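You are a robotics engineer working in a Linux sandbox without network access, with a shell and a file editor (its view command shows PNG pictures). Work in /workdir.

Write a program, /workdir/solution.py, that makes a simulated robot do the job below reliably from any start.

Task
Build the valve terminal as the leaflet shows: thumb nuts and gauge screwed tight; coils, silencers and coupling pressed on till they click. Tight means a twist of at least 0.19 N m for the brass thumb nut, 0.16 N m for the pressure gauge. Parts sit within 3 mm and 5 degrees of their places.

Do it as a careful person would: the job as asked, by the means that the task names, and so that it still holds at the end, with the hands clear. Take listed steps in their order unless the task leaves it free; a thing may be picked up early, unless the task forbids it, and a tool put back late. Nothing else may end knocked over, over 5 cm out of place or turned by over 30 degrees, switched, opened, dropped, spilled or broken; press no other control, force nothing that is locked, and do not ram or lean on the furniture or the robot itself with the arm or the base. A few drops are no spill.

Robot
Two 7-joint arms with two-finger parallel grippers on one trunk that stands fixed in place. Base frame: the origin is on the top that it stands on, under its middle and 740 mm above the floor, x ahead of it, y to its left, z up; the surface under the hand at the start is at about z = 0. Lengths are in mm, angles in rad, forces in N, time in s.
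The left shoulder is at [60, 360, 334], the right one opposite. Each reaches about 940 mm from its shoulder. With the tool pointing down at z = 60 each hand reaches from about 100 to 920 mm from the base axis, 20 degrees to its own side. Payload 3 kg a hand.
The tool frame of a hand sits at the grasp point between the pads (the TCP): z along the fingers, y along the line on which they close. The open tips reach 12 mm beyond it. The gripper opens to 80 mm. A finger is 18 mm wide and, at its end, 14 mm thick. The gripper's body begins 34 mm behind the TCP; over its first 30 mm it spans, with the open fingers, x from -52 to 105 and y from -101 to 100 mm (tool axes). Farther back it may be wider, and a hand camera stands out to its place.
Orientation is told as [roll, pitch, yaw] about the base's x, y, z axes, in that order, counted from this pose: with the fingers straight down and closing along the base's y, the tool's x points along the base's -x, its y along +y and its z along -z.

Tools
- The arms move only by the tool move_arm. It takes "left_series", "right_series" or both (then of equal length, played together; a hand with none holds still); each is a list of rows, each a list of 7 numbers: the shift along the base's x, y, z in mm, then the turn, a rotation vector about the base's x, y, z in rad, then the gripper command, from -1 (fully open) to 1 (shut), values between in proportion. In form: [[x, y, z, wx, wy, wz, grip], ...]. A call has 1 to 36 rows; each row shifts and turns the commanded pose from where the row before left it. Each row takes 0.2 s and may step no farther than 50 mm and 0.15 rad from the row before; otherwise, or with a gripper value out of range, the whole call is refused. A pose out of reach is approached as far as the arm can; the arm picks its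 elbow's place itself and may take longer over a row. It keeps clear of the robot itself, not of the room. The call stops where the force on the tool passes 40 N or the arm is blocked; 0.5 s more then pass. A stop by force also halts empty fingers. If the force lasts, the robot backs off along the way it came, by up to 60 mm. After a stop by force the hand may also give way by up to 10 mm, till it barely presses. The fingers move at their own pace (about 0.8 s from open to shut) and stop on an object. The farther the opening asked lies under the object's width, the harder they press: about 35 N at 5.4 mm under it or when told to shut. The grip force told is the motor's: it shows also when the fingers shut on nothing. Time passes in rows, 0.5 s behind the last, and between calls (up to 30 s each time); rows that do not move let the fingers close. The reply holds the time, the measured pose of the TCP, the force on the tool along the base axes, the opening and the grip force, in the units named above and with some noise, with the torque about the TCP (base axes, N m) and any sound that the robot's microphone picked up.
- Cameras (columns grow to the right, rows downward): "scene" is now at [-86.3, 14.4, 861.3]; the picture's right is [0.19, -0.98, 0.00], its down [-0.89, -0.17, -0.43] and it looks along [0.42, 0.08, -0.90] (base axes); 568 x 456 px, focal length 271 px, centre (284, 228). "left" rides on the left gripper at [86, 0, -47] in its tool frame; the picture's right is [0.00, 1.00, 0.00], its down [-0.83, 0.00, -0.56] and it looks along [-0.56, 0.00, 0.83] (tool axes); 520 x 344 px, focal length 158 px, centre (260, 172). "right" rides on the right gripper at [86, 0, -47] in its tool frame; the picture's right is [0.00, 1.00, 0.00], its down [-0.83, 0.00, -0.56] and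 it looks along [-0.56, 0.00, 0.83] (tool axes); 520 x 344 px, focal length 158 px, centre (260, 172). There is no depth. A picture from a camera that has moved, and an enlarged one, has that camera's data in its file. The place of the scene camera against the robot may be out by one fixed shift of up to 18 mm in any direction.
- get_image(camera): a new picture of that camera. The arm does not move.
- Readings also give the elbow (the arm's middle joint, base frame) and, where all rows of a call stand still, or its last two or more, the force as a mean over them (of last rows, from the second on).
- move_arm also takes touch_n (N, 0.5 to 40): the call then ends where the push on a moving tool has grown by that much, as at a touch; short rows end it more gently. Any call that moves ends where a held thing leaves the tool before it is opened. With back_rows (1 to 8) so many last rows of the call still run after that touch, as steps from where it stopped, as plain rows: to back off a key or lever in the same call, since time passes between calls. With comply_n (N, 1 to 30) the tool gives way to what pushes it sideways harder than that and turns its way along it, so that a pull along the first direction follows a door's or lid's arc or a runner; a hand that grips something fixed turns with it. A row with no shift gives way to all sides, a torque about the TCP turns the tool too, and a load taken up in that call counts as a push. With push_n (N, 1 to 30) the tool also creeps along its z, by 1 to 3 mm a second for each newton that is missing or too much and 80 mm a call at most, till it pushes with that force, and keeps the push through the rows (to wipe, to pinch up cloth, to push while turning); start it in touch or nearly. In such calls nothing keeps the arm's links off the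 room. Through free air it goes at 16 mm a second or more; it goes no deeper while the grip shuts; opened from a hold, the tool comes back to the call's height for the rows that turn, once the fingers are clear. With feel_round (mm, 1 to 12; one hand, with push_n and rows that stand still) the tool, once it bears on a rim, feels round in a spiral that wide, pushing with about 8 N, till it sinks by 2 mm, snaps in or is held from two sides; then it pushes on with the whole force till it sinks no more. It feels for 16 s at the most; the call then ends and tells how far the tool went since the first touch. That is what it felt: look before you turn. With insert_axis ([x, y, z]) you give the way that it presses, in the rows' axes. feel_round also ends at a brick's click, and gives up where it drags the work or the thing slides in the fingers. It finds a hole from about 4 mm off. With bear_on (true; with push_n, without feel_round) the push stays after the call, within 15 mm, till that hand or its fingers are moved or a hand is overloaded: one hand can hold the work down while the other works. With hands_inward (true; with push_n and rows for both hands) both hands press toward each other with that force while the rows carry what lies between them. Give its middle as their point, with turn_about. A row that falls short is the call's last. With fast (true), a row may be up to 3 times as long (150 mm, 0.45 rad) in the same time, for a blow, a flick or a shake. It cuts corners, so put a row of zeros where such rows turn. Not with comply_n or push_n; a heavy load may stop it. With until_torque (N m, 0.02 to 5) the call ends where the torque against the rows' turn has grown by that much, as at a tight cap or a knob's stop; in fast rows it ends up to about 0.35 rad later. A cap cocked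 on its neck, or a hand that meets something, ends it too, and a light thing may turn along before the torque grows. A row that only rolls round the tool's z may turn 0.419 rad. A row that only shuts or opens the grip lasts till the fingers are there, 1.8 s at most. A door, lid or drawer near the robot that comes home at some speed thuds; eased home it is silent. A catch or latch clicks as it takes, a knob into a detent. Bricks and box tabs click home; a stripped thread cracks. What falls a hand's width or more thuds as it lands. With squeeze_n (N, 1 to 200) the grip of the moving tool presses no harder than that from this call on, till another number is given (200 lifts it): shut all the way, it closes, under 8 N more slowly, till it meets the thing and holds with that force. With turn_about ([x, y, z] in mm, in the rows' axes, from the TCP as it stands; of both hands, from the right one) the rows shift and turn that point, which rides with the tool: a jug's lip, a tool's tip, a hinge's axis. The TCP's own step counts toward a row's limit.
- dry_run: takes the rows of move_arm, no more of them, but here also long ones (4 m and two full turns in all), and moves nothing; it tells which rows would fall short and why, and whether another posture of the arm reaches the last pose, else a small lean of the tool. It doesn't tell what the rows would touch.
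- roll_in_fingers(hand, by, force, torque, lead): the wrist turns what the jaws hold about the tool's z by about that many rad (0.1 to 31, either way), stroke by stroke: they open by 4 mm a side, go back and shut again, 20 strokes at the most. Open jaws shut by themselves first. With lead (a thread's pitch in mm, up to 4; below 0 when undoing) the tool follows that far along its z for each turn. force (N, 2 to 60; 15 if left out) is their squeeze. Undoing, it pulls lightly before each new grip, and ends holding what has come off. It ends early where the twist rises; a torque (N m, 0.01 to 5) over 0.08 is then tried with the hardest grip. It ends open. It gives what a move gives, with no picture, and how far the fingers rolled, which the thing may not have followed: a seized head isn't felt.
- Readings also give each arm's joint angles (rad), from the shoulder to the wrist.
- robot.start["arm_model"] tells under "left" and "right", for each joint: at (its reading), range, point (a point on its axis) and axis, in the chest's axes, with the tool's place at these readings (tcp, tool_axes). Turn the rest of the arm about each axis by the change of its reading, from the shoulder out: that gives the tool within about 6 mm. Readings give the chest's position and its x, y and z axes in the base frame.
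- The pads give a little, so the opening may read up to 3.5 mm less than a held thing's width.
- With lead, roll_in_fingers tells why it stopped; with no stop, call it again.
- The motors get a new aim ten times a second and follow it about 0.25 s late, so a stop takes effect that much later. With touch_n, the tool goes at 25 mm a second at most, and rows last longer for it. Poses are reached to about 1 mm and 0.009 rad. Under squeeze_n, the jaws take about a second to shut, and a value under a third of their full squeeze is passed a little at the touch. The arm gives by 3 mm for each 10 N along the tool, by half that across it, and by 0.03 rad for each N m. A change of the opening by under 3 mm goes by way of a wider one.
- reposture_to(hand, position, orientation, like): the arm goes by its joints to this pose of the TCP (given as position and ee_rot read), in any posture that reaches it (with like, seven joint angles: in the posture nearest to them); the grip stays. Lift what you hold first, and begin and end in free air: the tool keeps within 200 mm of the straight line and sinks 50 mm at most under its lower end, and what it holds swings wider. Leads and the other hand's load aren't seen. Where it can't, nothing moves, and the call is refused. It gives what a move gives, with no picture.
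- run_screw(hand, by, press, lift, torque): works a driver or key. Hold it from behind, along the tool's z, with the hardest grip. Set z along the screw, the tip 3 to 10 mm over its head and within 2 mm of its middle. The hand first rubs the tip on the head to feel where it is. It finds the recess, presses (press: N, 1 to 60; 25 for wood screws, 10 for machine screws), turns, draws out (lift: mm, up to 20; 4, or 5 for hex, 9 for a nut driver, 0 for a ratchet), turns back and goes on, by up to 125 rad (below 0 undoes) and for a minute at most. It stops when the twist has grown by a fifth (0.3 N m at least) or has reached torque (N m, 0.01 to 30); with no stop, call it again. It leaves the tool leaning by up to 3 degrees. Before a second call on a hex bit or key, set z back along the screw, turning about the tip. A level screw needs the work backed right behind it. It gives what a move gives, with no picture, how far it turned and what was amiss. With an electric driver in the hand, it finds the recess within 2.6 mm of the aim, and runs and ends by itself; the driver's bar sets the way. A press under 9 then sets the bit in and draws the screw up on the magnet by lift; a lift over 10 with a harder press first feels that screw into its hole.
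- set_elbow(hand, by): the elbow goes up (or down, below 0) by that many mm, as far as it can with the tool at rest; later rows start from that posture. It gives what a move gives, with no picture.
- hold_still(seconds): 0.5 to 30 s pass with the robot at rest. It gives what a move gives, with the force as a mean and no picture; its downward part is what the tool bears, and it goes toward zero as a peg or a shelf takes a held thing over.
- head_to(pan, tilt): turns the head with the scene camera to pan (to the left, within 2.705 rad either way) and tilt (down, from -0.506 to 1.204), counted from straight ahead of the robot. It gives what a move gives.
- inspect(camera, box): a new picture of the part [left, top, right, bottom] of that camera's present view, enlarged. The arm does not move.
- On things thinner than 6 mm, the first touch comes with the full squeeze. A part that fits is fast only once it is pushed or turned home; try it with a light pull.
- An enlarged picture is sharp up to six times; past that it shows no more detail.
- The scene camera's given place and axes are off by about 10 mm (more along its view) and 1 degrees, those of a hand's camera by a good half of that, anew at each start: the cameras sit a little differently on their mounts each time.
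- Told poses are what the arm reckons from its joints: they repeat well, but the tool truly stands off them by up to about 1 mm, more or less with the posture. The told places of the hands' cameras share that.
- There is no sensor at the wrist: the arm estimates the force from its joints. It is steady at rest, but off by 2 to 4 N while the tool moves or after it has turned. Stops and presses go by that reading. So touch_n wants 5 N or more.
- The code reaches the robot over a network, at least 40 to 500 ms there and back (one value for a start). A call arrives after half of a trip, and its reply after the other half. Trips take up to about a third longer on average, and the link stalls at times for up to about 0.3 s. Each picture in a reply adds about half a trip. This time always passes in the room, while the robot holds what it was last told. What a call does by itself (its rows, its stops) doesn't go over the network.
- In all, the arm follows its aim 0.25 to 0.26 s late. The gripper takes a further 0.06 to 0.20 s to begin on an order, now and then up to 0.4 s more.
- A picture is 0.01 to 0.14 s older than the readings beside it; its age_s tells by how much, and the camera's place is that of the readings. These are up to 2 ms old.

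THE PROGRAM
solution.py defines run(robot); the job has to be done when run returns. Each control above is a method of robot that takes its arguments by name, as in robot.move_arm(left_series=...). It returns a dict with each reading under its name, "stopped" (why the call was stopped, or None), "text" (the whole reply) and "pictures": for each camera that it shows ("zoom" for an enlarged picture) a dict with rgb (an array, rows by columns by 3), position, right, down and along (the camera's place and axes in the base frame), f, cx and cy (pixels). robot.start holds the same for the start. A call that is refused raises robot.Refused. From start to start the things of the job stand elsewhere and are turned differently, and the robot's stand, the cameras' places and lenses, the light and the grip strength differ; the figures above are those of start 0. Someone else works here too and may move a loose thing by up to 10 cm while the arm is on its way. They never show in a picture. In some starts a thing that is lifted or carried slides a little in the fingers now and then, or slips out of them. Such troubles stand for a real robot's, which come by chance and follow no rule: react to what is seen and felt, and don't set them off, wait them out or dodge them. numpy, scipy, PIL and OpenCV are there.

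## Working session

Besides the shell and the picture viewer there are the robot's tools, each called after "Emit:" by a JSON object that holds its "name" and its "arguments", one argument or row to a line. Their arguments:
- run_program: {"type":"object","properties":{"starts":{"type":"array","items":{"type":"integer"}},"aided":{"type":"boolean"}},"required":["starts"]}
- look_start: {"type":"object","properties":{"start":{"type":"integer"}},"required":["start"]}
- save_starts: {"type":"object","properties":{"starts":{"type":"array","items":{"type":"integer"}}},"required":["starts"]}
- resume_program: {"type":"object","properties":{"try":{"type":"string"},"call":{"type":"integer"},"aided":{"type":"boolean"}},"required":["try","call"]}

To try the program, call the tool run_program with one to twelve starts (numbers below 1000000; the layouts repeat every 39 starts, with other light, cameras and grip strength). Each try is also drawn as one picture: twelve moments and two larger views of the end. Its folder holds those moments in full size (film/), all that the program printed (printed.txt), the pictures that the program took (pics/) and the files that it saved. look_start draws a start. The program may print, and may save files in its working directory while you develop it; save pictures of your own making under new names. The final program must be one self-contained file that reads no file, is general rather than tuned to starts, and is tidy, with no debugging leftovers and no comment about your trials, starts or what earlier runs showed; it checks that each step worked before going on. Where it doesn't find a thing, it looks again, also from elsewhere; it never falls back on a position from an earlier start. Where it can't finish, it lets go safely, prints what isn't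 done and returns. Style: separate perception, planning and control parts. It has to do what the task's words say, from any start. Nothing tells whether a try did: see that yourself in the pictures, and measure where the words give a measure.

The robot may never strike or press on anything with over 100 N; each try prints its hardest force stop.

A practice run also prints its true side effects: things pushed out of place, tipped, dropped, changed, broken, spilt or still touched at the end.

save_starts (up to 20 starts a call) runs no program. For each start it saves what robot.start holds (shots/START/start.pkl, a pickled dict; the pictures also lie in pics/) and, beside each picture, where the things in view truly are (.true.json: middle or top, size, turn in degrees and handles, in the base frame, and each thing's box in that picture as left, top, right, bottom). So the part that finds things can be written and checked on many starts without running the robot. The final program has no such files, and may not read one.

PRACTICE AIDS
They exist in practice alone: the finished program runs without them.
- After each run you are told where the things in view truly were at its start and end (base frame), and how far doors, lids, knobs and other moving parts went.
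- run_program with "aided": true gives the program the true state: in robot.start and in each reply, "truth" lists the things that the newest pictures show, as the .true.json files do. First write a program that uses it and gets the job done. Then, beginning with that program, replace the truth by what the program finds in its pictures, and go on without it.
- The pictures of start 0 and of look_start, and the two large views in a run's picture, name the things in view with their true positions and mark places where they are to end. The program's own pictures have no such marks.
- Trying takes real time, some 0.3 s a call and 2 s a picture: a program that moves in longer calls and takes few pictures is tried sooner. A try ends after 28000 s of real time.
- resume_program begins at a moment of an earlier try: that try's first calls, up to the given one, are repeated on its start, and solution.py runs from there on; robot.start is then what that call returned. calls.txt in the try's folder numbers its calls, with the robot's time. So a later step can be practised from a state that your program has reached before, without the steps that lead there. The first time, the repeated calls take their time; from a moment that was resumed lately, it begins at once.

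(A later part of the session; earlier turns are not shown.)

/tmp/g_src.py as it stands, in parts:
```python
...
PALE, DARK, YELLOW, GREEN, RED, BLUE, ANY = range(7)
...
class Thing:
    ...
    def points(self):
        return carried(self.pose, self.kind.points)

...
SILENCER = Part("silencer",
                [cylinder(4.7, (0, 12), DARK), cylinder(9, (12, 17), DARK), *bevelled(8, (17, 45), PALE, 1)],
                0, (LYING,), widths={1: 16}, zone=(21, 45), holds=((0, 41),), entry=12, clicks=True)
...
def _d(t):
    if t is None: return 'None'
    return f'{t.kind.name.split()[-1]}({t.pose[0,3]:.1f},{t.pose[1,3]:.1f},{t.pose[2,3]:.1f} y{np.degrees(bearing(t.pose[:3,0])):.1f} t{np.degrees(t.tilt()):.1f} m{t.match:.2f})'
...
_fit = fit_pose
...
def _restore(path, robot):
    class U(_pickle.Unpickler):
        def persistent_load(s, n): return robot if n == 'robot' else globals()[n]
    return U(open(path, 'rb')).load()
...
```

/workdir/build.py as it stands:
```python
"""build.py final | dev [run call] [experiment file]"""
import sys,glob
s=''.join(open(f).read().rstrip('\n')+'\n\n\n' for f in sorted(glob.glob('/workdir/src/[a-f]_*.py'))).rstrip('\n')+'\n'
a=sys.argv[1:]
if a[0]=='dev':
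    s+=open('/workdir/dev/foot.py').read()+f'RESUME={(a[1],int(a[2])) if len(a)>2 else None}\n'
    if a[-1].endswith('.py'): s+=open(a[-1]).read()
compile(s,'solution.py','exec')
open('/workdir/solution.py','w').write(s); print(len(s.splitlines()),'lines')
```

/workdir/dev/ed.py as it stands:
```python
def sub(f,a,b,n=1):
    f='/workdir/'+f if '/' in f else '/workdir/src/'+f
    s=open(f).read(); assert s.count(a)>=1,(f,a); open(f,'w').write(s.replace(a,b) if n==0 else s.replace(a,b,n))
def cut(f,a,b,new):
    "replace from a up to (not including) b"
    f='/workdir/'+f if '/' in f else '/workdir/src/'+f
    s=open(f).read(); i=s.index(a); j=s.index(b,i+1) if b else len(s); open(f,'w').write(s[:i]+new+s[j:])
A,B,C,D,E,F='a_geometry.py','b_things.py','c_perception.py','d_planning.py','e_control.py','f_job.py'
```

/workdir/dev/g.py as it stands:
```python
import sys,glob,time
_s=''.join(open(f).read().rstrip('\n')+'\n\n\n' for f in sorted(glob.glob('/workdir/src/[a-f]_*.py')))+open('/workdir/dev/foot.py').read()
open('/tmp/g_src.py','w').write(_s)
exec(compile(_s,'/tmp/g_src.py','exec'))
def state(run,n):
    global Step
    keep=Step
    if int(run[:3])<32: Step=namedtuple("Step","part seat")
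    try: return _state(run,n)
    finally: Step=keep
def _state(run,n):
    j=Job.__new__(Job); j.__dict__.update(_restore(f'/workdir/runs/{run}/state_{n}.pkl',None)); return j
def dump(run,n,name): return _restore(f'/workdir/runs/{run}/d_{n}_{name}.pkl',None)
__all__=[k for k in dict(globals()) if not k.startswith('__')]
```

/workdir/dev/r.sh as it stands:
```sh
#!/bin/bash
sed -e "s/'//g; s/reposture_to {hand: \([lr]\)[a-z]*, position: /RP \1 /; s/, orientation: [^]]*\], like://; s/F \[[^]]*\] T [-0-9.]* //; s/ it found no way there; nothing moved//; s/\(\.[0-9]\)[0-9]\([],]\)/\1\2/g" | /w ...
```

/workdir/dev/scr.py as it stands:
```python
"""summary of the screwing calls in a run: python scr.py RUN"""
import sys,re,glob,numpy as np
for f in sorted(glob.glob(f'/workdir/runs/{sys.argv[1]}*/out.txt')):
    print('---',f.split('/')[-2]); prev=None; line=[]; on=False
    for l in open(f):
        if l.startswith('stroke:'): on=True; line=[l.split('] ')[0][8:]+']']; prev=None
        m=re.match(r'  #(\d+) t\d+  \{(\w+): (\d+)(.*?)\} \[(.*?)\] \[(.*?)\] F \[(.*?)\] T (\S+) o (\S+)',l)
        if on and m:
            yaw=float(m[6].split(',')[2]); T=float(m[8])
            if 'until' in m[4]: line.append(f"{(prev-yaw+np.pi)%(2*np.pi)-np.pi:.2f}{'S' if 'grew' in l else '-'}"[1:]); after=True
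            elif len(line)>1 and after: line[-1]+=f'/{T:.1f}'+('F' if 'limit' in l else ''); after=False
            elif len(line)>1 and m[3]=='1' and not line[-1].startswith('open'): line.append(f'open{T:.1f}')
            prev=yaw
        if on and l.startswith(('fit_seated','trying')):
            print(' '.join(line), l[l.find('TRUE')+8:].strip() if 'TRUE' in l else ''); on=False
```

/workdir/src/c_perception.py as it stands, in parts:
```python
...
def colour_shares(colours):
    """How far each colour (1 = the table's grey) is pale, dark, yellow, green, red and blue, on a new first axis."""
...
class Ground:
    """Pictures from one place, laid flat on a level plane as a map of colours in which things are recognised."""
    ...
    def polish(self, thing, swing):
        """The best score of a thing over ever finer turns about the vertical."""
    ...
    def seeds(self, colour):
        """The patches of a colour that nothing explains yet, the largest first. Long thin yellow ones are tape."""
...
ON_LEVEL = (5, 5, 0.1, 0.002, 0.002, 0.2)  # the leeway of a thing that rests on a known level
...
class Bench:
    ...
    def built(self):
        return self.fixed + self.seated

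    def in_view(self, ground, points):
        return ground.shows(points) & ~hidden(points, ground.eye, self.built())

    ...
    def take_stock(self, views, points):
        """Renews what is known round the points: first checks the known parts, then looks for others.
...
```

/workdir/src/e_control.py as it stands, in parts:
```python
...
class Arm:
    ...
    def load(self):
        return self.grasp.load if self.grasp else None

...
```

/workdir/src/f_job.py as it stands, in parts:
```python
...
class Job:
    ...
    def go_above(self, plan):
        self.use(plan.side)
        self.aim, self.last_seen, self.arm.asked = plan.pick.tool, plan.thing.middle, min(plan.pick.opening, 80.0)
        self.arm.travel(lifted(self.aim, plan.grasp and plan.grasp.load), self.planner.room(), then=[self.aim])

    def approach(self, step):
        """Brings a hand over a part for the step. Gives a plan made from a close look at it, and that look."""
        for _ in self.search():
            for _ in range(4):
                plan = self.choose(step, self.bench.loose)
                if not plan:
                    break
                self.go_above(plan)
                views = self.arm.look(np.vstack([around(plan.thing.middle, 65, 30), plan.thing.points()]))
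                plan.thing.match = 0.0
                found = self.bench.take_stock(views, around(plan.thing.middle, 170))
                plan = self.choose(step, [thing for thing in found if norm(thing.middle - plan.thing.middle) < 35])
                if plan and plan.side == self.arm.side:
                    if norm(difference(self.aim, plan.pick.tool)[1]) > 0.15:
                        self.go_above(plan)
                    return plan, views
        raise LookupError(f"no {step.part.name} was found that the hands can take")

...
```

```bash
cd /workdir && export OMP_NUM_THREADS=1 OPENBLAS_NUM_THREADS=1; python dev/scr.py 037 | grep -A6 "start58\|start88\|start46" | cut -c1-220; grep -n "^==" runs/037_start54/out.txt | tail -4;  awk '/^== put_on 17/,0' runs/037_start54/out.txt | grep -v "^  #" | cut -c1-200 | uniq | head -30; grep -n "silencer(27" runs/037_start54/out.txt | cut -c1-10
```

```text
--- 037_start46
right [338.0,107.8,83.5 h-144 l0] [1.  0.2 0.5] y-161.0 t0
right [337.9,-108.2,83.5 h-155 l0] .14S/0.0 .11S/0.4 .15S/0.2 .10S/0.1 .13S/0.1 .15S/0.2 .12S/0.2 .17S/0.0 .16S/0.1 .14S/0.1 open-0.1 [ 1.1  0.2 -0.5] y-118.0 t0
left [338.5,-109.0,83.5 h36 l0] .18-/0.0 .03S/0.1 .02S/0.1 open-0.0 [ 0.5  1.  -0.5] y-119.0 t0
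left [338.6,107.0,83.5 h47 l0] .10S/0.2 .16S/-0.1 .14S/0.1 .15S/-0.1 .18-/0.0 .17S/0.1 .16S/0.1 .18-/0.1F 
right [338.0,107.8,83.5 h-144 l0] .01S/0.0 .01S/0.2 open-0.1 [ 1.   0.2 -0.5] y-8.0 t0
left [338.5,-109.0,83.5 h36 l0] .18-/0.2 .01S/-0.0 .01S/0.1 open0.1 [ 0.5  1.  -0.5] y-119.0 t0
--
--- 037_start58
left [339.4,-292.5,83.5 h25 l0] [-0.4  0.5  0.5] y-120.0 t0
right [338.5,-508.1,83.5 h104 l0] .03S/0.3 .10S/0.2 open-0.2 [ 0.5  0.1 -0.5] y82.0 t0
left [339.4,-292.5,83.5 h25 l0] .06S/0.4 .12S/0.3 open0.1 [-0.4  0.5  0.5] y-147.0 t0
right [338.5,-508.1,83.5 h104 l0] .07S/0.6 .09S/0.4 open0.2 [ 0.5  0.1 -0.5] y82.0 t0
right [286.5,-430.1,57.0 h-88 l0] 
right [286.5,-430.1,57.0 h25 l0] .04S/0.8 .01S/0.8 open0.3 [0.5 0.1 0.5] y66.0 t0
--- 037_start88
left [338.9,-192.7,83.5 h25 l0] [0.1 0.7 0.5] y141.0 t0
right [338.4,-407.4,83.5 h-76 l0] 
right [338.4,-407.4,83.5 h25 l0] .02S/0.3 .18-/0.5 .02S/0.1 .17-/0.4 .02S/0.2 open-0.0 [ 0.6 -0.6 -0.5] y-157.0 t0
left [338.9,-192.7,83.5 h25 l0] .01S/0.4 .01S/0.4 open-0.1 [0.1 0.7 0.5] y69.0 t0
right [338.4,-407.4,83.5 h25 l0] .17-/0.5 .01S/0.3 .02S/0.0 open-0.0 [ 0.6 -0.6 -0.5] y-157.0 t0
left [286.9,-330.7,57.0 h25 l0] .00S/0.5 .00S/0.6 open0.0 [0.1 0.7 0.5] y146.0 t0
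1003:== screw 15 pressure gauge call 819 t1412
1040:== put_on 15 hose coupling call 853 t1492
1082:== put_on 16 silencer call 887 t1563
1127:== put_on 17 silencer call 922 t1654
== put_on 17 silencer call 922 t1654
plan: silencer of 1: right cost 15.5 silencer(276.6,-449.3,-0.0 y-132.3 t0.0 m0.78) [276.6,-449.2,41.0 h105 l0] w16 o34.0 c0.0 cpu23.0
take_stock:  cpu0.7
take_stock: silencer(276.9,-448.5,-0.0 y85.1 t0.0 m0.88) cpu1.1
plan: silencer of 1: right cost 13.7 silencer(276.9,-448.5,-0.0 y85.1 t0.0 m0.88) [276.9,-448.5,41.0 h105 l0] w16 o34.0 c0.0 cpu14.5
take_stock:  cpu0.8
take_stock: silencer(276.7,-448.7,-0.0 y50.3 t0.0 m0.82) cpu1.3
plan: silencer of 1: right cost 13.9 silencer(276.7,-448.7,-0.0 y50.3 t0.0 m0.82) [276.7,-448.7,41.0 h105 l0] w16 o34.0 c0.0 cpu13.0
take_stock:  cpu0.9
take_stock: silencer(276.4,-448.3,-0.0 y-139.4 t0.0 m0.87) cpu3.5
plan: silencer of 1: right cost 15.2 silencer(276.4,-448.3,-0.0 y-139.4 t0.0 m0.87) [276.4,-448.2,41.0 h105 l0] w16 o34.0 c0.0 cpu13.6
take_stock:  cpu1.0
take_stock: silencer(275.5,-450.7,-0.0 y47.9 t0.0 m0.88) cpu1.5
plan: silencer of 1: right cost 13.7 silencer(275.5,-450.7,-0.0 y47.9 t0.0 m0.88) [275.5,-450.7,41.0 h105 l0] w16 o34.0 c0.0 cpu15.8
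take_stock:  cpu0.9
take_stock: thing(275.2,-453.9,0.0 y0.0 t0.0 m0.00) cpu1.9
take_stock:  cpu0.5
take_stock: holder(107.2,-9.5,0.0 y159.2 t0.0 m0.84) holder(124.7,18.1,0.0 y-151.8 t0.0 m0.76) coil(6.1,-9.6,12.3 y123.3 t90.0 m0.55) cpu2.1
take_stock:  cpu0.6
take_stock:  
take_stock:  cpu2.8
take_stock:  
take_stock:  cpu1.3
take_stock:  
take_stock:  cpu1.4
take_stock:  cpu2.3
take_stock:  
take_stock:  cpu1.4
take_stock: silencer(277.5,-448.8,-0.0 y122.3 t0.0 m0.92) cpu1.6
plan: silencer of 1: right cost 13.6 silencer(277.5,-448.8,-0.0 y122.3 t0.0 m0.92) [277.5,-448.8,41.0 h105 l0] w16 o34.0 c0.0 cpu18.4
94:take_st
563:take_s
955:take_s
959:take_s
1128:plan:
1148:take_
1149:plan:
1160:take_
1161:plan:
1182:take_
1183:plan:
1201:take_
1202:plan:
1346:take_
1347:plan:
```

```bash
cd /workdir && sed -n '1128,1150p' runs/037_start54/out.txt | dev/r.sh 150 | grep -v RP; cat dev/v.py; sed -n '149,312p' src/c_perception.py
```

```text
plan: silencer of 1: right cost 15.5 silencer(276.6,-449.3,-0.0 y-132.3 t0.0 m0.78) [276.6,-449.2,41.0 h105 l0] w16 o34.0 c0.0 cpu23.0
  #932 dry ok
  #933 t1703  {right: 1} [276.9, -449.5, 145.3] [-0.025, 0.049, 1.826] o 34.0
  #934 inspect right [173, 79, 367, 207]
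take_stock:  cpu0.7
  #935 dry ok
  #936 t1708  {right: 11} [372.1, -504.0, 174.7] [0.052, 0.232, 2.6] o 80.0 q [1.1, 0.3, -1.7, 2.5, -2.6, -0.5, -0.4]
  #937 inspect right [17, 10, 266, 175]
  #938 inspect right [17, 171, 266, 336]
  #939 inspect right [193, 10, 442, 175]
  #940 inspect right [193, 171, 442, 336]
take_stock: silencer(276.9,-448.5,-0.0 y85.1 t0.0 m0.88) cpu1.1
plan: silencer of 1: right cost 13.7 silencer(276.9,-448.5,-0.0 y85.1 t0.0 m0.88) [276.9,-448.5,41.0 h105 l0] w16 o34.0 c0.0 cpu14.5
  #941 dry ok
# v.py RUN n:name ... -> m.png of the views in the dumps
from g import *
from u import grid, show
ims=[]
for a in sys.argv[2:]:
    n,name=a.split(':'); d=dump(sys.argv[1],n,name)
    def find(x):
        if isinstance(x,View): return [x]
        if isinstance(x,(list,tuple)): return [v for y in x for v in find(y)]
        return []
    for v in find(d):
        im=np.array(v._args[0]['rgb']).astype(np.uint8).copy(); cv2.putText(im,n,(3,16),0,.6,(255,0,0),2); ims.append(im)
show(grid(ims,min(3,len(ims))))
class Ground:
    """Pictures from one place, laid flat on a level plane as a map of colours in which things are recognised."""

    CELL = 1.25
    HALO, RIM = 6, 12  # the layers of merit behind those of the six colours
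    NUDGES = np.array(list(itertools.product(range(-3, 4), repeat=2)))

    def __init__(self, views, low, high, height=0.0):
        self.eye, self.low, self.height = views[0].pose[:3, 3], np.array(low[:2], float), height
        self.shape = tuple(np.ceil((np.array(high[:2]) - self.low) / self.CELL).astype(int))
        colours, self.shown = np.ones((*self.shape, 3), np.float32), np.zeros(self.shape, bool)
        rims = np.zeros(self.shape, np.float32)
        points = self.point(np.moveaxis(np.indices(self.shape), 0, -1))
        for view in views:
            tile, shown = view.sample(points)
            bright = np.log(tile.max(2) + 0.2)
            slope = np.hypot(cv2.Sobel(bright, -1, 1, 0), cv2.Sobel(bright, -1, 0, 1))
            colours[shown], rims[shown] = tile[shown], (slope * ~self.widened(~shown, 3))[shown]
            self.shown |= shown
        self.shares, self.brightness = colour_shares(colours), np.log(colours.max(2) + 0.2)
        self.merit = np.concatenate([1.6 * self.shares - 0.6, -0.8 * self.shares,
                                     [cv2.blur(ramp(rims, 0.1, 0.5), (2, 2)) * 0.6 - 0.2]]) * self.shown
        self.merit[PALE] = 0.7 * (self.shares[PALE] - 1) * self.shown
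        self.open = self.shown.copy()

    def point(self, cells):
        cells = np.asarray(cells)
        return np.concatenate([self.low + cells * self.CELL, np.full((*cells.shape[:-1], 1), self.height)], -1)

    def along_sight(self, points, z):
        """Where the lines of sight through the points cross a height."""
        rays = points - self.eye
        return self.eye + rays * (z - self.eye[2]) / np.minimum(rays[..., 2:], -1)

    def widened(self, mask, by):
        size = 2 * round(by / self.CELL) + 1
        return cv2.dilate(mask.astype(np.uint8), cv2.getStructuringElement(cv2.MORPH_ELLIPSE, (size, size))) > 0

    def render(self, thing):
        """The cells around a thing, the solid that each shows (-1 for none), and the height at which it does."""
        corners = (self.along_sight(carried(thing.pose, thing.kind.corners), self.height)[:, :2] - self.low) / self.CELL
        low = np.clip(corners.min(0) - 4, 0, np.array(self.shape) - 1).astype(int)
        high = np.clip(corners.max(0) + 5, low + 1, self.shape).astype(int)
        cells = np.moveaxis(np.indices(high - low), 0, -1) + low
        back = inv(thing.pose)
        reach, met = cast(thing.kind.solids, carried(back, self.eye), carried(back, self.point(cells).reshape(-1, 3)))
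        return cells, met.reshape(high - low), (self.eye[2] + reach * (self.height - self.eye[2])).reshape(high - low)

    def shows(self, points):
        """Which of the points lie in what the pictures show."""
        cells = np.round((self.along_sight(points, self.height)[:, :2] - self.low) / self.CELL).astype(int)
        inside = np.clip(cells, 0, np.array(self.shape) - 1)
        return self.shown[tuple(inside.T)] & (cells == inside).all(1)

    def explain(self, thing, margin=2.5):
        """Marks what a known thing covers, so that nothing else is recognised in it but on the manifold's bare top."""
        cells, met, heights = self.render(thing)
        bare = (thing.kind is MANIFOLD) & (met == 0) & (heights > MANIFOLD_TOP - 0.5)
        rows, columns = cells[self.widened((met >= 0) & self.widened(~bare, 1.3), margin)].T
        self.open[rows, columns] = False
        self.merit[:, rows, columns] = 0

    def score(self, thing, seed=None):
        """Slides a thing to where it covers its own colours best, beginning with its patch of the seed's colour on
        the seed. Gives the area that it explains there, and the thing."""
        cells, met, heights = self.render(thing)
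        colours, body = thing.kind.colours[met], met >= 0
        vivid = (colours != PALE) & (colours != ANY)
        anchor = vivid if seed is None else colours == seed.colour
        if anchor.sum() < 6 or (seed and anchor.sum() > 5 * seed.area):
            return 0.0, Thing(thing.kind, thing.pose, 0.0)
        outside = ~self.widened(body, 1.3)
        masks = [(colour, colours == colour) for colour in set(thing.kind.colours) - {PALE, ANY}]
        masks += [(self.HALO + colour, self.widened(mask, 3.8) & outside) for colour, mask in masks]
        masks += [(PALE, (colours == PALE) & ~self.widened(vivid, 1.3)),
                  (self.RIM, (colours != ANY) & self.widened(~body, 1.3))]
        spots = np.vstack([cells[mask] for _, mask in masks])
        layers = np.concatenate([np.full(mask.sum(), layer) for layer, mask in masks])
        shift = np.round(seed.cell - cells[anchor].mean(0)).astype(int) if seed else np.zeros(2, int)
        for _ in range(25):
            inside = ((spots + shift >= 3) & (spots + shift < np.array(self.shape) - 3)).all(1)
            places = (spots[inside] + shift) @ (self.shape[1], 1)
            totals = self.merit.take(layers[inside] * self.shown.size + places
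                                     + (self.NUDGES @ (self.shape[1], 1))[:, None]).sum(1)
            nudge = self.NUDGES[np.argmax(totals - 0.05 * norm(self.NUDGES, axis=1))]
            shift = shift + nudge
            if np.abs(nudge).max() < 3 or totals.max() < 0:
                break
        visible = self.open.take(places[(layers[inside] > PALE) & (layers[inside] < self.HALO)]).sum()
        nearness = (self.eye[2] - heights[vivid].mean()) / (self.eye[2] - self.height)
        frame = moved(thing.pose, (*(shift * self.CELL * nearness), 0))
        return totals.max(), Thing(thing.kind, frame, totals.max() / (max(visible, 0.5 * vivid.sum()) + 20))

    def polish(self, thing, swing):
        """The best score of a thing over ever finer turns about the vertical."""
        best = self.score(thing)
        while swing * thing.kind.size.max() > 2:
            tries = [moved(best[1].pose, turn=(0, 0, turn), about=best[1].middle) for turn in (-swing, swing)]
            best = best_first([best] + [self.score(Thing(thing.kind, frame)) for frame in tries])[0]
            swing /= 2
        return best

    def seeds(self, colour):
        """The patches of a colour that nothing explains yet, the largest first. Long thin yellow ones are tape."""
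        mask = (self.shares[colour] > 0.5) & self.open
        masks = [~self.widened(~self.widened(mask, 2.5), 2.5)]
        if colour == YELLOW:
            thick = self.widened(~self.widened(~(mask | self.holes(mask)), 6.3), 6.3)
            masks = [thick, mask & ~self.widened(thick, 1.3)]
        seeds = []
        for thin, mask in enumerate(masks):
            count, labels, stats, _ = cv2.connectedComponentsWithStats(mask.astype(np.uint8))
            for label, (left, top, width, height, area) in zip(range(1, count), stats[1:]):
                if area >= 12 and not (thin and max(width, height) * self.CELL > 60):
                    cells = np.argwhere(labels[top:top + height, left:left + width] == label) + (top, left)
                    way = bearing(np.linalg.eigh(np.cov(cells.T))[1][:, 1])
                    seeds.append(Seed(colour, cells.mean(0), way, area, cells))
        return sorted(seeds, key=lambda seed: -seed.area)

    def holes(self, mask):
        _, labels, stats, _ = cv2.connectedComponentsWithStats((~mask).astype(np.uint8), connectivity=4)
        return stats[labels, cv2.CC_STAT_AREA] * self.CELL ** 2 < 200

    def readings(self, seed, kinds, floors):
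        """What a patch may be, the likeliest first. The usual way of resting is favoured, and always among them."""
        scored, usual = [], {}
        for kind in (kind for kind in kinds if seed.colour in kind.colours):
            heights = floors(kind, self.along_sight(self.point(seed.cell), 20), 30)
            for order, (floor, rest) in enumerate(itertools.product(heights, kind.rests)):
                period = kind.period if abs(rest[2, 2]) > 0.99 else 2 * PI
                spot = self.along_sight(self.point(seed.cell), floor + kind.middle[2])
                tries = [self.score(Thing(kind, pose((*spot[:2], floor), (0, 0, seed.way + yaw)) @ rest), seed)
                         for yaw in np.arange(0, max(period - 0.1, 0.1), PI / 6)]
                tries = [self.polish(thing, PI / 12 if period else 0)
                         for _, thing in best_first(tries)[:1 if order else 3] if thing.match > 0.2 * bool(order)]
                for area, thing in best_first(tries)[:3 if kind is VALVE else 1]:
                    usual.setdefault(kind, thing)
                    if order:
                        area, thing.match = 0.9 * area, 0.82 * thing.match
                    if thing.match > 0.42 and floor in floors(kind, thing.middle, 0):
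                        scored.append((area, thing))
        likely = [thing for area, thing in best_first(scored)[:6] if area > 0.7 * best_first(scored)[0][0]]
        return list(dict.fromkeys(likely + [usual.get(thing.kind, thing) for thing in likely]))

    def recognise(self, kinds, floors, judge):
        """The things that the coloured patches show. The judge tells which reading of a patch is right, if any."""
        found, strange = [], {}
        for colour in (GREEN, RED, YELLOW, BLUE, DARK, DARK, YELLOW):
            for seed in self.seeds(colour)[:25]:
                if self.open[tuple(seed.cells.T)].mean() < 0.4 or tuple(seed.cell) in strange:
                    continue
                readings = self.readings(seed, kinds, floors)
                thing = readings and judge(readings)
                if thing:
                    found.append(thing)
                    self.explain(thing)
                else:
                    strange[tuple(seed.cell)] = seed
        for seed in strange.values():
            shadow = seed.colour == DARK and np.median(self.brightness[tuple(seed.cells.T)]) > np.log(0.47)
            if seed.area > 60 and seed.colour != YELLOW and self.open[tuple(seed.cells.T)].mean() > 0.6 and not shadow:
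                found.append(Thing(CLUTTER, pose((*self.along_sight(self.point(seed.cell), 10)[:2], 0)), 0.0))
        return found
```

```bash
cd /workdir/dev && export OMP_NUM_THREADS=1 OPENBLAS_NUM_THREADS=1; python v.py 037_start54 934:stock && cat > t81.py <<'E'
from g import *
b,views,pts=dump('037_start54',934,'stock')
j=state('037_start54',922)
t=[t for t in j.bench.loose if t.kind is SILENCER][0]
g=Ground(views,pts.min(0),pts.max(0))
print(_d(t), j.bench.in_view(g,t.points()[::5]).mean())
a=g.polish(t,0)[1]; print(_d(a))
print(_d(_fit(views,a,ON_LEVEL,b.built())),_d(_fit(views,t,ON_LEVEL,b.built())))
print([ (s.area) for s in g.seeds(DARK)])
E
python t81.py; sed -n '1,52p' ../src/c_perception.py
```

```text
silencer(276.6,-449.3,-0.0 y-132.3 t0.0 m0.78) 1.0
silencer(276.6,-449.3,-0.0 y-132.3 t0.0 m-2.05)
silencer(276.7,-448.6,-0.0 y-136.5 t0.0 m0.62) silencer(276.7,-448.6,-0.0 y-136.5 t0.0 m0.62)
[np.int32(4615), np.int32(35)]
# ======================================================================================================================
# Perception
# ======================================================================================================================

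def colour_shares(colours):
    """How far each colour (1 = the table's grey) is pale, dark, yellow, green, red and blue, on a new first axis."""
    hsv = cv2.cvtColor(colours.reshape(-1, 1, 3).astype(np.float32), cv2.COLOR_RGB2HSV)
    hue, saturation, value = hsv.reshape(-1, 3).T
    vivid = ramp(saturation, 0.25, 0.42) * ramp(saturation * value, 0.07, 0.15)
    dark = (1 - vivid) * (1 - ramp(value, 0.38, 0.6))
    hues = [vivid * ((hue - low) % 360 < width) for low, width in ((22, 58), (80, 100), (290, 92), (180, 110))]
    return np.stack([1 - vivid - dark, dark, *hues]).reshape(6, *colours.shape[:-1])


def camera_pose(picture):
    """Where a picture says that it was taken from: x to its right, y down, z along the view."""
    frame = pose(picture["position"])
    axes = np.array([picture["right"], picture["down"], picture["along"]], float).T
    frame[:3, :3] = Rotation.from_matrix(axes).as_matrix()
    return frame


class View:
    """A picture with its camera. Screens, (solids, pose) each, are the parts of the robot that stand in the way."""

    def __init__(self, picture, correction, screens):
        self.told = camera_pose(picture)
        self.pose = self.told @ correction
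        self.focal, self.centre = picture["f"], np.array([picture["cx"], picture["cy"]]) - 0.5
        rgb = cv2.GaussianBlur(np.asarray(picture["rgb"], np.float32), (0, 0), 0.6)
        coarse = rgb[2::4, 2::4]
        pixels = np.indices(coarse.shape[:2])[::-1].reshape(2, -1).T * 4 + 2
        targets = carried(self.pose, np.c_[pixels - self.centre, np.full(len(pixels), self.focal)])
        free = np.ones(len(pixels), bool)
        for solids, frame in screens:
            free &= cast(solids, carried(inv(frame), self.pose[:3, 3]), carried(inv(frame), targets))[1] < 0
        free = cv2.erode(free.reshape(coarse.shape[:2]).astype(np.uint8), np.ones((3, 3), np.uint8))
        grey = (free > 0) & (coarse.min(2) > 0.72 * coarse.max(2)) & (coarse.min(2) > 45)
        table = np.median(coarse[grey], axis=0) if grey.sum() > 50 else np.full(3, 150, np.float32)
        self.layers = np.dstack([rgb / table, cv2.resize(free, rgb.shape[1::-1], interpolation=cv2.INTER_NEAREST)])

    def sample(self, points):
        """The colours at a grid of points in the room, and whether the picture shows each."""
        local = carried(inv(self.pose), points)
        pixels = self.centre + self.focal * local[..., :2] / np.maximum(local[..., 2:], 1e-3)
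        values = cv2.remap(self.layers, np.clip(pixels, -9, 9999).astype(np.float32), None, cv2.INTER_LINEAR)
        return values[..., :3], values[..., 3] > 0.99


# Edges of a model that were looked for in a picture: the points (in the model's frame), the normals of the planes
# through the eye in which the picture has them, their weights (0 where none was found), and a pixel's size there.
Edges = namedtuple("Edges", "points normals weights grain")
```

View /workdir/dev/m.png

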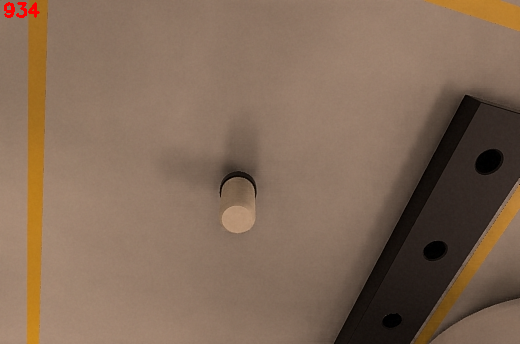

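```bash
cd /workdir/dev && export OMP_NUM_THREADS=1 OPENBLAS_NUM_THREADS=1; cat >> t81.py <<'E'
v=views[0]; rgb=np.array(v._args[0]['rgb'],float)
print(rgb[100,300], v.layers[100,300], rgb[218,237], v.layers[218,237], rgb[195,237], v.layers[195,237], colour_shares(v.layers[[218,195],237,:3]).T)
import pickle,glob
from PIL import Image
out=[]
for r in sorted(glob.glob('/workdir/runs/03[267]_start*')):
    row=[]
    for cam in ('left','right'):
        pass
    fs=sorted(glob.glob(r+'/d_*_stock.pkl'),key=lambda f:int(f.split('_')[-2]))
    rs=[]
    for f in fs[:1]+fs[1::4]:
        try: d=_restore(f,None)
        except Exception as e: continue
        im=np.array(d[1][0]._args[0]['rgb'],float)[::4,::4].reshape(-1,3); m=np.median(im,0); rs.append(round(m.min()/m.max(),2))
    print(r[-11:],rs[:8])
E
python t81.py | tail -30
```

```text
[152. 126. 108.] [1.012 0.839 0.718 1.   ] [181. 145. 117.] [1.201 0.964 0.776 1.   ] [120.  96.  74.] [0.791 0.631 0.487 1.   ] [[0.39  0.    0.61  0.    0.    0.   ]
 [0.207 0.    0.793 0.    0.    0.   ]]
032_start39 [np.float64(0.98), np.float64(0.94), np.float64(0.91), np.float64(0.88), np.float64(0.94), np.float64(0.93)]
032_start40 [np.float64(0.88), np.float64(0.92), np.float64(0.85), np.float64(0.85), np.float64(0.86)]
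032_start41 [np.float64(0.98), np.float64(0.95), np.float64(0.95), np.float64(0.97), np.float64(0.9), np.float64(0.95)]
032_start51 [np.float64(0.87), np.float64(0.96), np.float64(0.92), np.float64(0.9), np.float64(0.95), np.float64(0.88)]
032_start52 [np.float64(0.97), np.float64(0.94), np.float64(0.95), np.float64(0.89), np.float64(0.89), np.float64(0.92), np.float64(0.94), np.float64(0.9)]
032_start55 [np.float64(0.94), np.float64(0.92), np.float64(0.9), np.float64(0.89), np.float64(0.94), np.float64(0.87), np.float64(0.93)]
032_start57 [np.float64(0.92), np.float64(0.89), np.float64(0.91), np.float64(0.92), np.float64(0.89), np.float64(0.92), np.float64(0.9), np.float64(0.91)]
032_start82 [np.float64(0.86), np.float64(0.9), np.float64(0.86), np.float64(0.89), np.float64(0.9), np.float64(0.87)]
036_start40 [np.float64(0.88), np.float64(0.91), np.float64(0.88), np.float64(0.85), np.float64(0.87), np.float64(0.88), np.float64(0.87), np.float64(0.84)]
036_start42 [np.float64(0.96), np.float64(0.98), np.float64(0.98), np.float64(0.99), np.float64(0.98), np.float64(0.99)]
036_start45 [np.float64(0.87), np.float64(0.9), np.float64(0.82), np.float64(0.84), np.float64(0.76), np.float64(0.83), np.float64(0.86), np.float64(0.88)]
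036_start49 [np.float64(0.96), np.float64(0.88), np.float64(0.91), np.float64(0.91), np.float64(0.88), np.float64(0.88), np.float64(0.96), np.float64(0.9)]
036_start51 [np.float64(0.87), np.float64(0.96), np.float64(0.94), np.float64(0.93), np.float64(0.93), np.float64(0.93), np.float64(0.92), np.float64(0.96)]
036_start53 [np.float64(0.92), np.float64(0.91), np.float64(0.88), np.float64(0.92), np.float64(0.92), np.float64(0.92), np.float64(0.92), np.float64(0.88)]
036_start56 [np.float64(0.87), np.float64(0.87), np.float64(0.84), np.float64(0.92), np.float64(0.88), np.float64(0.9), np.float64(0.88), np.float64(0.92)]
036_start82 [np.float64(0.86), np.float64(0.92), np.float64(0.88), np.float64(0.89), np.float64(0.95), np.float64(0.9), np.float64(0.92)]
037_start43 [np.float64(0.97), np.float64(0.96), np.float64(0.93), np.float64(0.91), np.float64(0.97), np.float64(0.96), np.float64(0.97)]
037_start44 [np.float64(0.99), np.float64(0.99), np.float64(0.95), np.float64(0.98), np.float64(0.98), np.float64(0.98), np.float64(0.96)]
037_start46 [np.float64(0.96), np.float64(0.93), np.float64(0.94), np.float64(0.97), np.float64(0.94), np.float64(0.95)]
037_start47 [np.float64(0.97), np.float64(0.96), np.float64(0.96), np.float64(0.97), np.float64(0.91), np.float64(0.97), np.float64(0.94), np.float64(0.92)]
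037_start48 [np.float64(0.91), np.float64(0.92), np.float64(0.95), np.float64(0.9), np.float64(0.92), np.float64(0.94), np.float64(0.95)]
037_start49 [np.float64(0.96), np.float64(0.88), np.float64(0.9), np.float64(0.93), np.float64(0.93), np.float64(0.89), np.float64(0.92), np.float64(0.86)]
037_start50 [np.float64(0.91), np.float64(0.94), np.float64(0.91), np.float64(0.94), np.float64(0.97), np.float64(0.91), np.float64(0.94)]
037_start54 [np.float64(0.97), np.float64(0.95), np.float64(0.7), np.float64(0.97), np.float64(0.96), np.float64(0.95), np.float64(0.97), np.float64(0.95)]
037_start58 [np.float64(0.86), np.float64(0.78), np.float64(0.83), np.float64(0.82), np.float64(0.83), np.float64(0.86), np.float64(0.87), np.float64(0.89)]
037_start88 [np.float64(0.94), np.float64(0.95), np.float64(0.94), np.float64(0.95), np.float64(0.95), np.float64(0.95), np.float64(0.94), np.float64(0.91)]
037_start90 [np.float64(0.9), np.float64(0.89), np.float64(0.88), np.float64(0.89), np.float64(0.9), np.float64(0.9)]
037_start92 [np.float64(0.96), np.float64(0.92), np.float64(0.92), np.float64(0.96), np.float64(0.97), np.float64(0.95), np.float64(0.95)]
```

```bash
cd /workdir/dev && cat > /tmp/e.py <<'E'
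from ed import *
sub(C,'''        grey = (free > 0) & (coarse.min(2) > 0.72 * coarse.max(2)) & (coarse.min(2) > 45)
        table = np.median(coarse[grey], axis=0) if grey.sum() > 50 else np.full(3, 150, np.float32)
        self.layers = np.dstack([rgb / table, cv2.resize(free, rgb.shape[1::-1], interpolation=cv2.INTER_NEAREST)])
''','''        self.layers = np.dstack([rgb / table_grey(coarse[free > 0]),
                                 cv2.resize(free, rgb.shape[1::-1], interpolation=cv2.INTER_NEAREST)])
''')
sub(C,'''def camera_pose(picture):''','''def table_grey(colours):
    """The colour that the table has in the present light: the middle one of those that are bright and greyest."""
    bright = colours[colours.min(1) > 45]
    if len(bright) < 100:
        return np.full(3, 150, np.float32)
    greyness = bright.min(1) / bright.max(1)
    return np.median(bright[greyness > min(np.quantile(greyness, 0.7) - 0.1, 0.72)], axis=0)


def camera_pose(picture):''')
sub(F,'''                        self.go_above(plan)
                    return plan, views
''','''                        self.go_above(plan)
                    return plan, views
                self.planner.setbacks.append((self.arm.side, self.aim))
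''')
E
PYTHONPATH=. python /tmp/e.py && export OMP_NUM_THREADS=1 OPENBLAS_NUM_THREADS=1 && cat > t82.py <<'E'
from g import *
b,views,pts=dump('037_start54',934,'stock')
j=state('037_start54',922)
j.bench.take_stock(views,pts)
n=0
for r in sorted(glob.glob('/workdir/runs/03[67]_start*')):
  for f in glob.glob(r+'/d_*_load.pkl')+glob.glob(r+'/d_*_resting.pkl')+glob.glob(r+'/d_*_seated.pkl'):
    for v in _restore(f,None)[0]:
        rgb=cv2.GaussianBlur(np.asarray(v._args[0]["rgb"], np.float32), (0, 0), 0.6); c=rgb[2::4,2::4]; free=v.layers[2::4,2::4,3]
        grey = (free > 0) & (c.min(2) > 0.72 * c.max(2)) & (c.min(2) > 45)
        old=np.median(c[grey], axis=0) if grey.sum() > 50 else np.full(3, 150.)
        new=table_grey(c[free>0]); n+=1
        if np.abs(old-new).max()>4: print(f[14:],old.round(),new.round(), grey.sum())
print(n)
E
python t82.py
```

```text
take_stock: silencer(276.8,-448.6,-0.0 y-133.5 t0.0 m0.77) 
037_start54/d_374_load.pkl [145. 123. 111.] [161. 133. 115.] 1861
037_start54/d_215_load.pkl [150. 128. 116.] [154. 131. 117.] 1826
037_start54/d_665_load.pkl [156. 131. 113.] [166. 138. 118.] 546
037_start54/d_207_resting.pkl [198. 166. 143.] [166. 139. 119.] 3321
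037_start54/d_863_resting.pkl [205. 169. 149.] [135. 111.  95.] 552
037_start54/d_657_resting.pkl [175. 146. 127.] [137. 114.  97.] 216
037_start54/d_179_resting.pkl [122. 102.  90.] [132. 110.  94.] 896
037_start54/d_358_resting.pkl [121. 102.  97.] [107.  88.  75.] 129
037_start54/d_225_resting.pkl [124. 104.  91.] [135. 112.  96.] 1127
037_start54/d_789_resting.pkl [160. 135. 117.] [146. 121. 102.] 107
037_start54/d_382_seated.pkl [150. 128. 115.] [158. 132. 114.] 3461
037_start54/d_672_seated.pkl [123. 104.  92.] [161. 133. 114.] 1282
037_start54/d_607_seated.pkl [121. 103.  93.] [116.  97.  82.] 1859
037_start54/d_630_seated.pkl [152. 130. 118.] [157. 132. 117.] 4490
037_start54/d_649_seated.pkl [123. 105.  95.] [117.  97.  82.] 1876
037_start54/d_199_seated.pkl [162. 139. 126.] [145. 123. 109.] 5965
1287
```

Emit:
{"name": "save_starts", "arguments": {
  "starts": [117,118,119,120,121,122,123,124,125,126,127,128,129,130,131,132,133,134,135,136]
}}

```text
shots/117: start.pkl, pics/000_scene.true.json, pics/000_right.true.json, pics/000_left.true.json
shots/118: start.pkl, pics/000_scene.true.json, pics/000_right.true.json, pics/000_left.true.json
shots/119: start.pkl, pics/000_scene.true.json, pics/000_right.true.json, pics/000_left.true.json
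shots/120: start.pkl, pics/000_scene.true.json, pics/000_right.true.json, pics/000_left.true.json
shots/121: start.pkl, pics/000_scene.true.json, pics/000_right.true.json, pics/000_left.true.json
shots/122: start.pkl, pics/000_scene.true.json, pics/000_right.true.json, pics/000_left.true.json
shots/123: start.pkl, pics/000_scene.true.json, pics/000_right.true.json, pics/000_left.true.json
shots/124: start.pkl, pics/000_scene.true.json, pics/000_right.true.json, pics/000_left.true.json
shots/125: start.pkl, pics/000_scene.true.json, pics/000_right.true.json, pics/000_left.true.json
shots/126: start.pkl, pics/000_scene.true.json, pics/000_right.true.json, pics/000_left.true.json
shots/127: start.pkl, pics/000_scene.true.json, pics/000_right.true.json, pics/000_left.true.json
shots/128: start.pkl, pics/000_scene.true.json, pics/000_right.true.json, pics/000_left.true.json
shots/129: start.pkl, pics/000_scene.true.json, pics/000_right.true.json, pics/000_left.true.json
shots/130: start.pkl, pics/000_scene.true.json, pics/000_right.true.json, pics/000_left.true.json
shots/131: start.pkl, pics/000_scene.true.json, pics/000_right.true.json, pics/000_left.true.json
shots/132: start.pkl, pics/000_scene.true.json, pics/000_right.true.json, pics/000_left.true.json
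shots/133: start.pkl, pics/000_scene.true.json, pics/000_right.true.json, pics/000_left.true.json
shots/134: start.pkl, pics/000_scene.true.json, pics/000_right.true.json, pics/000_left.true.json
shots/135: start.pkl, pics/000_scene.true.json, pics/000_right.true.json, pics/000_left.true.json
shots/136: start.pkl, pics/000_scene.true.json, pics/000_right.true.json, pics/000_left.true.json
```

Emit:
{"name": "save_starts", "arguments": {
  "starts": [156,157,158,159,160,161,162,163,164,165,166,167,168,169,170,171,172,173,174,175]
}}

```text
shots/156: start.pkl, pics/000_scene.true.json, pics/000_right.true.json, pics/000_left.true.json
shots/157: start.pkl, pics/000_scene.true.json, pics/000_right.true.json, pics/000_left.true.json
shots/158: start.pkl, pics/000_scene.true.json, pics/000_right.true.json, pics/000_left.true.json
shots/159: start.pkl, pics/000_scene.true.json, pics/000_right.true.json, pics/000_left.true.json
shots/160: start.pkl, pics/000_scene.true.json, pics/000_right.true.json, pics/000_left.true.json
shots/161: start.pkl, pics/000_scene.true.json, pics/000_right.true.json, pics/000_left.true.json
shots/162: start.pkl, pics/000_scene.true.json, pics/000_right.true.json, pics/000_left.true.json
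shots/163: start.pkl, pics/000_scene.true.json, pics/000_right.true.json, pics/000_left.true.json
shots/164: start.pkl, pics/000_scene.true.json, pics/000_right.true.json, pics/000_left.true.json
shots/165: start.pkl, pics/000_scene.true.json, pics/000_right.true.json, pics/000_left.true.json
shots/166: start.pkl, pics/000_scene.true.json, pics/000_right.true.json, pics/000_left.true.json
shots/167: start.pkl, pics/000_scene.true.json, pics/000_right.true.json, pics/000_left.true.json
shots/168: start.pkl, pics/000_scene.true.json, pics/000_right.true.json, pics/000_left.true.json
shots/169: start.pkl, pics/000_scene.true.json, pics/000_right.true.json, pics/000_left.true.json
shots/170: start.pkl, pics/000_scene.true.json, pics/000_right.true.json, pics/000_left.true.json
shots/171: start.pkl, pics/000_scene.true.json, pics/000_right.true.json, pics/000_left.true.json
shots/172: start.pkl, pics/000_scene.true.json, pics/000_right.true.json, pics/000_left.true.json
shots/173: start.pkl, pics/000_scene.true.json, pics/000_right.true.json, pics/000_left.true.json
shots/174: start.pkl, pics/000_scene.true.json, pics/000_right.true.json, pics/000_left.true.json
shots/175: start.pkl, pics/000_scene.true.json, pics/000_right.true.json, pics/000_left.true.json
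```

Emit:
{"name": "save_starts", "arguments": {
  "starts": [195,196,197,198,199,200,201,202,203,204,205,206,207,208,209,210,211,212,213,214]
}}

```text
shots/195: start.pkl, pics/000_scene.true.json, pics/000_right.true.json, pics/000_left.true.json
shots/196: start.pkl, pics/000_scene.true.json, pics/000_right.true.json, pics/000_left.true.json
shots/197: start.pkl, pics/000_scene.true.json, pics/000_right.true.json, pics/000_left.true.json
shots/198: start.pkl, pics/000_scene.true.json, pics/000_right.true.json, pics/000_left.true.json
shots/199: start.pkl, pics/000_scene.true.json, pics/000_right.true.json, pics/000_left.true.json
shots/200: start.pkl, pics/000_scene.true.json, pics/000_right.true.json, pics/000_left.true.json
shots/201: start.pkl, pics/000_scene.true.json, pics/000_right.true.json, pics/000_left.true.json
shots/202: start.pkl, pics/000_scene.true.json, pics/000_right.true.json, pics/000_left.true.json
shots/203: start.pkl, pics/000_scene.true.json, pics/000_right.true.json, pics/000_left.true.json
shots/204: start.pkl, pics/000_scene.true.json, pics/000_right.true.json, pics/000_left.true.json
shots/205: start.pkl, pics/000_scene.true.json, pics/000_right.true.json, pics/000_left.true.json
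shots/206: start.pkl, pics/000_scene.true.json, pics/000_right.true.json, pics/000_left.true.json
shots/207: start.pkl, pics/000_scene.true.json, pics/000_right.true.json, pics/000_left.true.json
shots/208: start.pkl, pics/000_scene.true.json, pics/000_right.true.json, pics/000_left.true.json
shots/209: start.pkl, pics/000_scene.true.json, pics/000_right.true.json, pics/000_left.true.json
shots/210: start.pkl, pics/000_scene.true.json, pics/000_right.true.json, pics/000_left.true.json
shots/211: start.pkl, pics/000_scene.true.json, pics/000_right.true.json, pics/000_left.true.json
shots/212: start.pkl, pics/000_scene.true.json, pics/000_right.true.json, pics/000_left.true.json
shots/213: start.pkl, pics/000_scene.true.json, pics/000_right.true.json, pics/000_left.true.json
shots/214: start.pkl, pics/000_scene.true.json, pics/000_right.true.json, pics/000_left.true.json
```

Emit:
{"name": "save_starts", "arguments": {
  "starts": [234,235,236,237,238,239,240,241,242,243,244,245,246,247,248,249,250,251,252,253]
}}

```text
shots/234: start.pkl, pics/000_scene.true.json, pics/000_right.true.json, pics/000_left.true.json
shots/235: start.pkl, pics/000_scene.true.json, pics/000_right.true.json, pics/000_left.true.json
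shots/236: start.pkl, pics/000_scene.true.json, pics/000_right.true.json, pics/000_left.true.json
shots/237: start.pkl, pics/000_scene.true.json, pics/000_right.true.json, pics/000_left.true.json
shots/238: start.pkl, pics/000_scene.true.json, pics/000_right.true.json, pics/000_left.true.json
shots/239: start.pkl, pics/000_scene.true.json, pics/000_right.true.json, pics/000_left.true.json
shots/240: start.pkl, pics/000_scene.true.json, pics/000_right.true.json, pics/000_left.true.json
shots/241: start.pkl, pics/000_scene.true.json, pics/000_right.true.json, pics/000_left.true.json
shots/242: start.pkl, pics/000_scene.true.json, pics/000_right.true.json, pics/000_left.true.json
shots/243: start.pkl, pics/000_scene.true.json, pics/000_right.true.json, pics/000_left.true.json
shots/244: start.pkl, pics/000_scene.true.json, pics/000_right.true.json, pics/000_left.true.json
shots/245: start.pkl, pics/000_scene.true.json, pics/000_right.true.json, pics/000_left.true.json
shots/246: start.pkl, pics/000_scene.true.json, pics/000_right.true.json, pics/000_left.true.json
shots/247: start.pkl, pics/000_scene.true.json, pics/000_right.true.json, pics/000_left.true.json
shots/248: start.pkl, pics/000_scene.true.json, pics/000_right.true.json, pics/000_left.true.json
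shots/249: start.pkl, pics/000_scene.true.json, pics/000_right.true.json, pics/000_left.true.json
shots/250: start.pkl, pics/000_scene.true.json, pics/000_right.true.json, pics/000_left.true.json
shots/251: start.pkl, pics/000_scene.true.json, pics/000_right.true.json, pics/000_left.true.json
shots/252: start.pkl, pics/000_scene.true.json, pics/000_right.true.json, pics/000_left.true.json
shots/253: start.pkl, pics/000_scene.true.json, pics/000_right.true.json, pics/000_left.true.json
```

```bash
cd /workdir/dev && cat > t83.py <<'E'
import pickle,glob,numpy as np,cv2
rows=[]
for f in glob.glob('/workdir/shots/*/start.pkl'):
    s=int(f.split('/')[-2]); d=pickle.load(open(f,'rb'))
    for c in ('scene','left','right'):
        im=np.array(d['pictures'][c]['rgb'],np.float32)
        sub=im[100:330,100:420] if c=='scene' else im[120:260,130:390]
        p=sub.reshape(-1,3); b=p[p.min(1)>45]; g=b.min(1)/b.max(1); m=np.median(b[g>min(np.quantile(g,.7)-.1,.72)],0)
        noise=np.median(np.abs(sub-cv2.GaussianBlur(sub,(0,0),1.5)))
        rows.append((s,c,m.round().astype(int).tolist(),round(float(m.min()/m.max()),2),round(float(noise/m.mean()*100),2)))
print(len(rows))
for name,key in (('cast',lambda r:r[3]),('dark',lambda r:max(r[2])),('bright',lambda r:-max(r[2])),('noise',lambda r:-r[4]),('smooth',lambda r:r[4])):
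    print(name,*sorted(rows,key=key)[:7],sep='\n  ')
print([r for r in rows if r[0]==54])
E
python t83.py
```

```text
300
cast
  (201, 'right', [124, 107, 91], 0.73, 1.82)
  (123, 'scene', [186, 162, 141], 0.76, 1.19)
  (172, 'right', [148, 133, 114], 0.77, 1.85)
  (168, 'left', [138, 129, 111], 0.8, 0.84)
  (206, 'right', [133, 118, 106], 0.8, 1.01)
  (168, 'scene', [147, 139, 119], 0.81, 1.49)
  (122, 'right', [138, 131, 112], 0.81, 1.71)
dark
  (175, 'right', [102, 104, 98], 0.94, 1.38)
  (252, 'right', [104, 103, 91], 0.88, 1.52)
  (118, 'scene', [105, 100, 91], 0.87, 1.53)
  (5, 'left', [108, 104, 96], 0.89, 1.36)
  (169, 'left', [108, 110, 107], 0.97, 0.75)
  (209, 'left', [107, 110, 110], 0.97, 0.55)
  (252, 'left', [111, 106, 95], 0.86, 1.61)
bright
  (131, 'scene', [206, 202, 191], 0.93, 0.83)
  (123, 'scene', [186, 162, 141], 0.76, 1.19)
  (14, 'right', [180, 185, 182], 0.97, 1.43)
  (242, 'scene', [182, 183, 172], 0.94, 1.44)
  (3, 'scene', [170, 178, 182], 0.93, 0.99)
  (3, 'right', [178, 181, 178], 0.98, 1.14)
  (236, 'right', [171, 164, 147], 0.86, 2.38)
noise
  (119, 'right', [136, 134, 126], 0.93, 3.26)
  (197, 'right', [121, 122, 113], 0.93, 3.0)
  (237, 'right', [151, 146, 139], 0.92, 2.89)
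  (158, 'right', [148, 149, 142], 0.95, 2.83)
  (126, 'right', [168, 160, 151], 0.9, 2.82)
  (2, 'right', [169, 170, 170], 0.99, 2.63)
  (166, 'left', [161, 153, 142], 0.88, 2.56)
smooth
  (172, 'left', [166, 156, 142], 0.86, 0.47)
  (156, 'right', [133, 134, 122], 0.91, 0.53)
  (14, 'left', [142, 138, 130], 0.92, 0.54)
  (13, 'left', [130, 128, 114], 0.88, 0.55)
  (209, 'left', [107, 110, 110], 0.97, 0.55)
  (249, 'right', [157, 160, 160], 0.98, 0.56)
  (17, 'right', [136, 130, 116], 0.85, 0.57)
[]
```

```bash
cd /workdir && python build.py dev
```

```text
2347 lines
```

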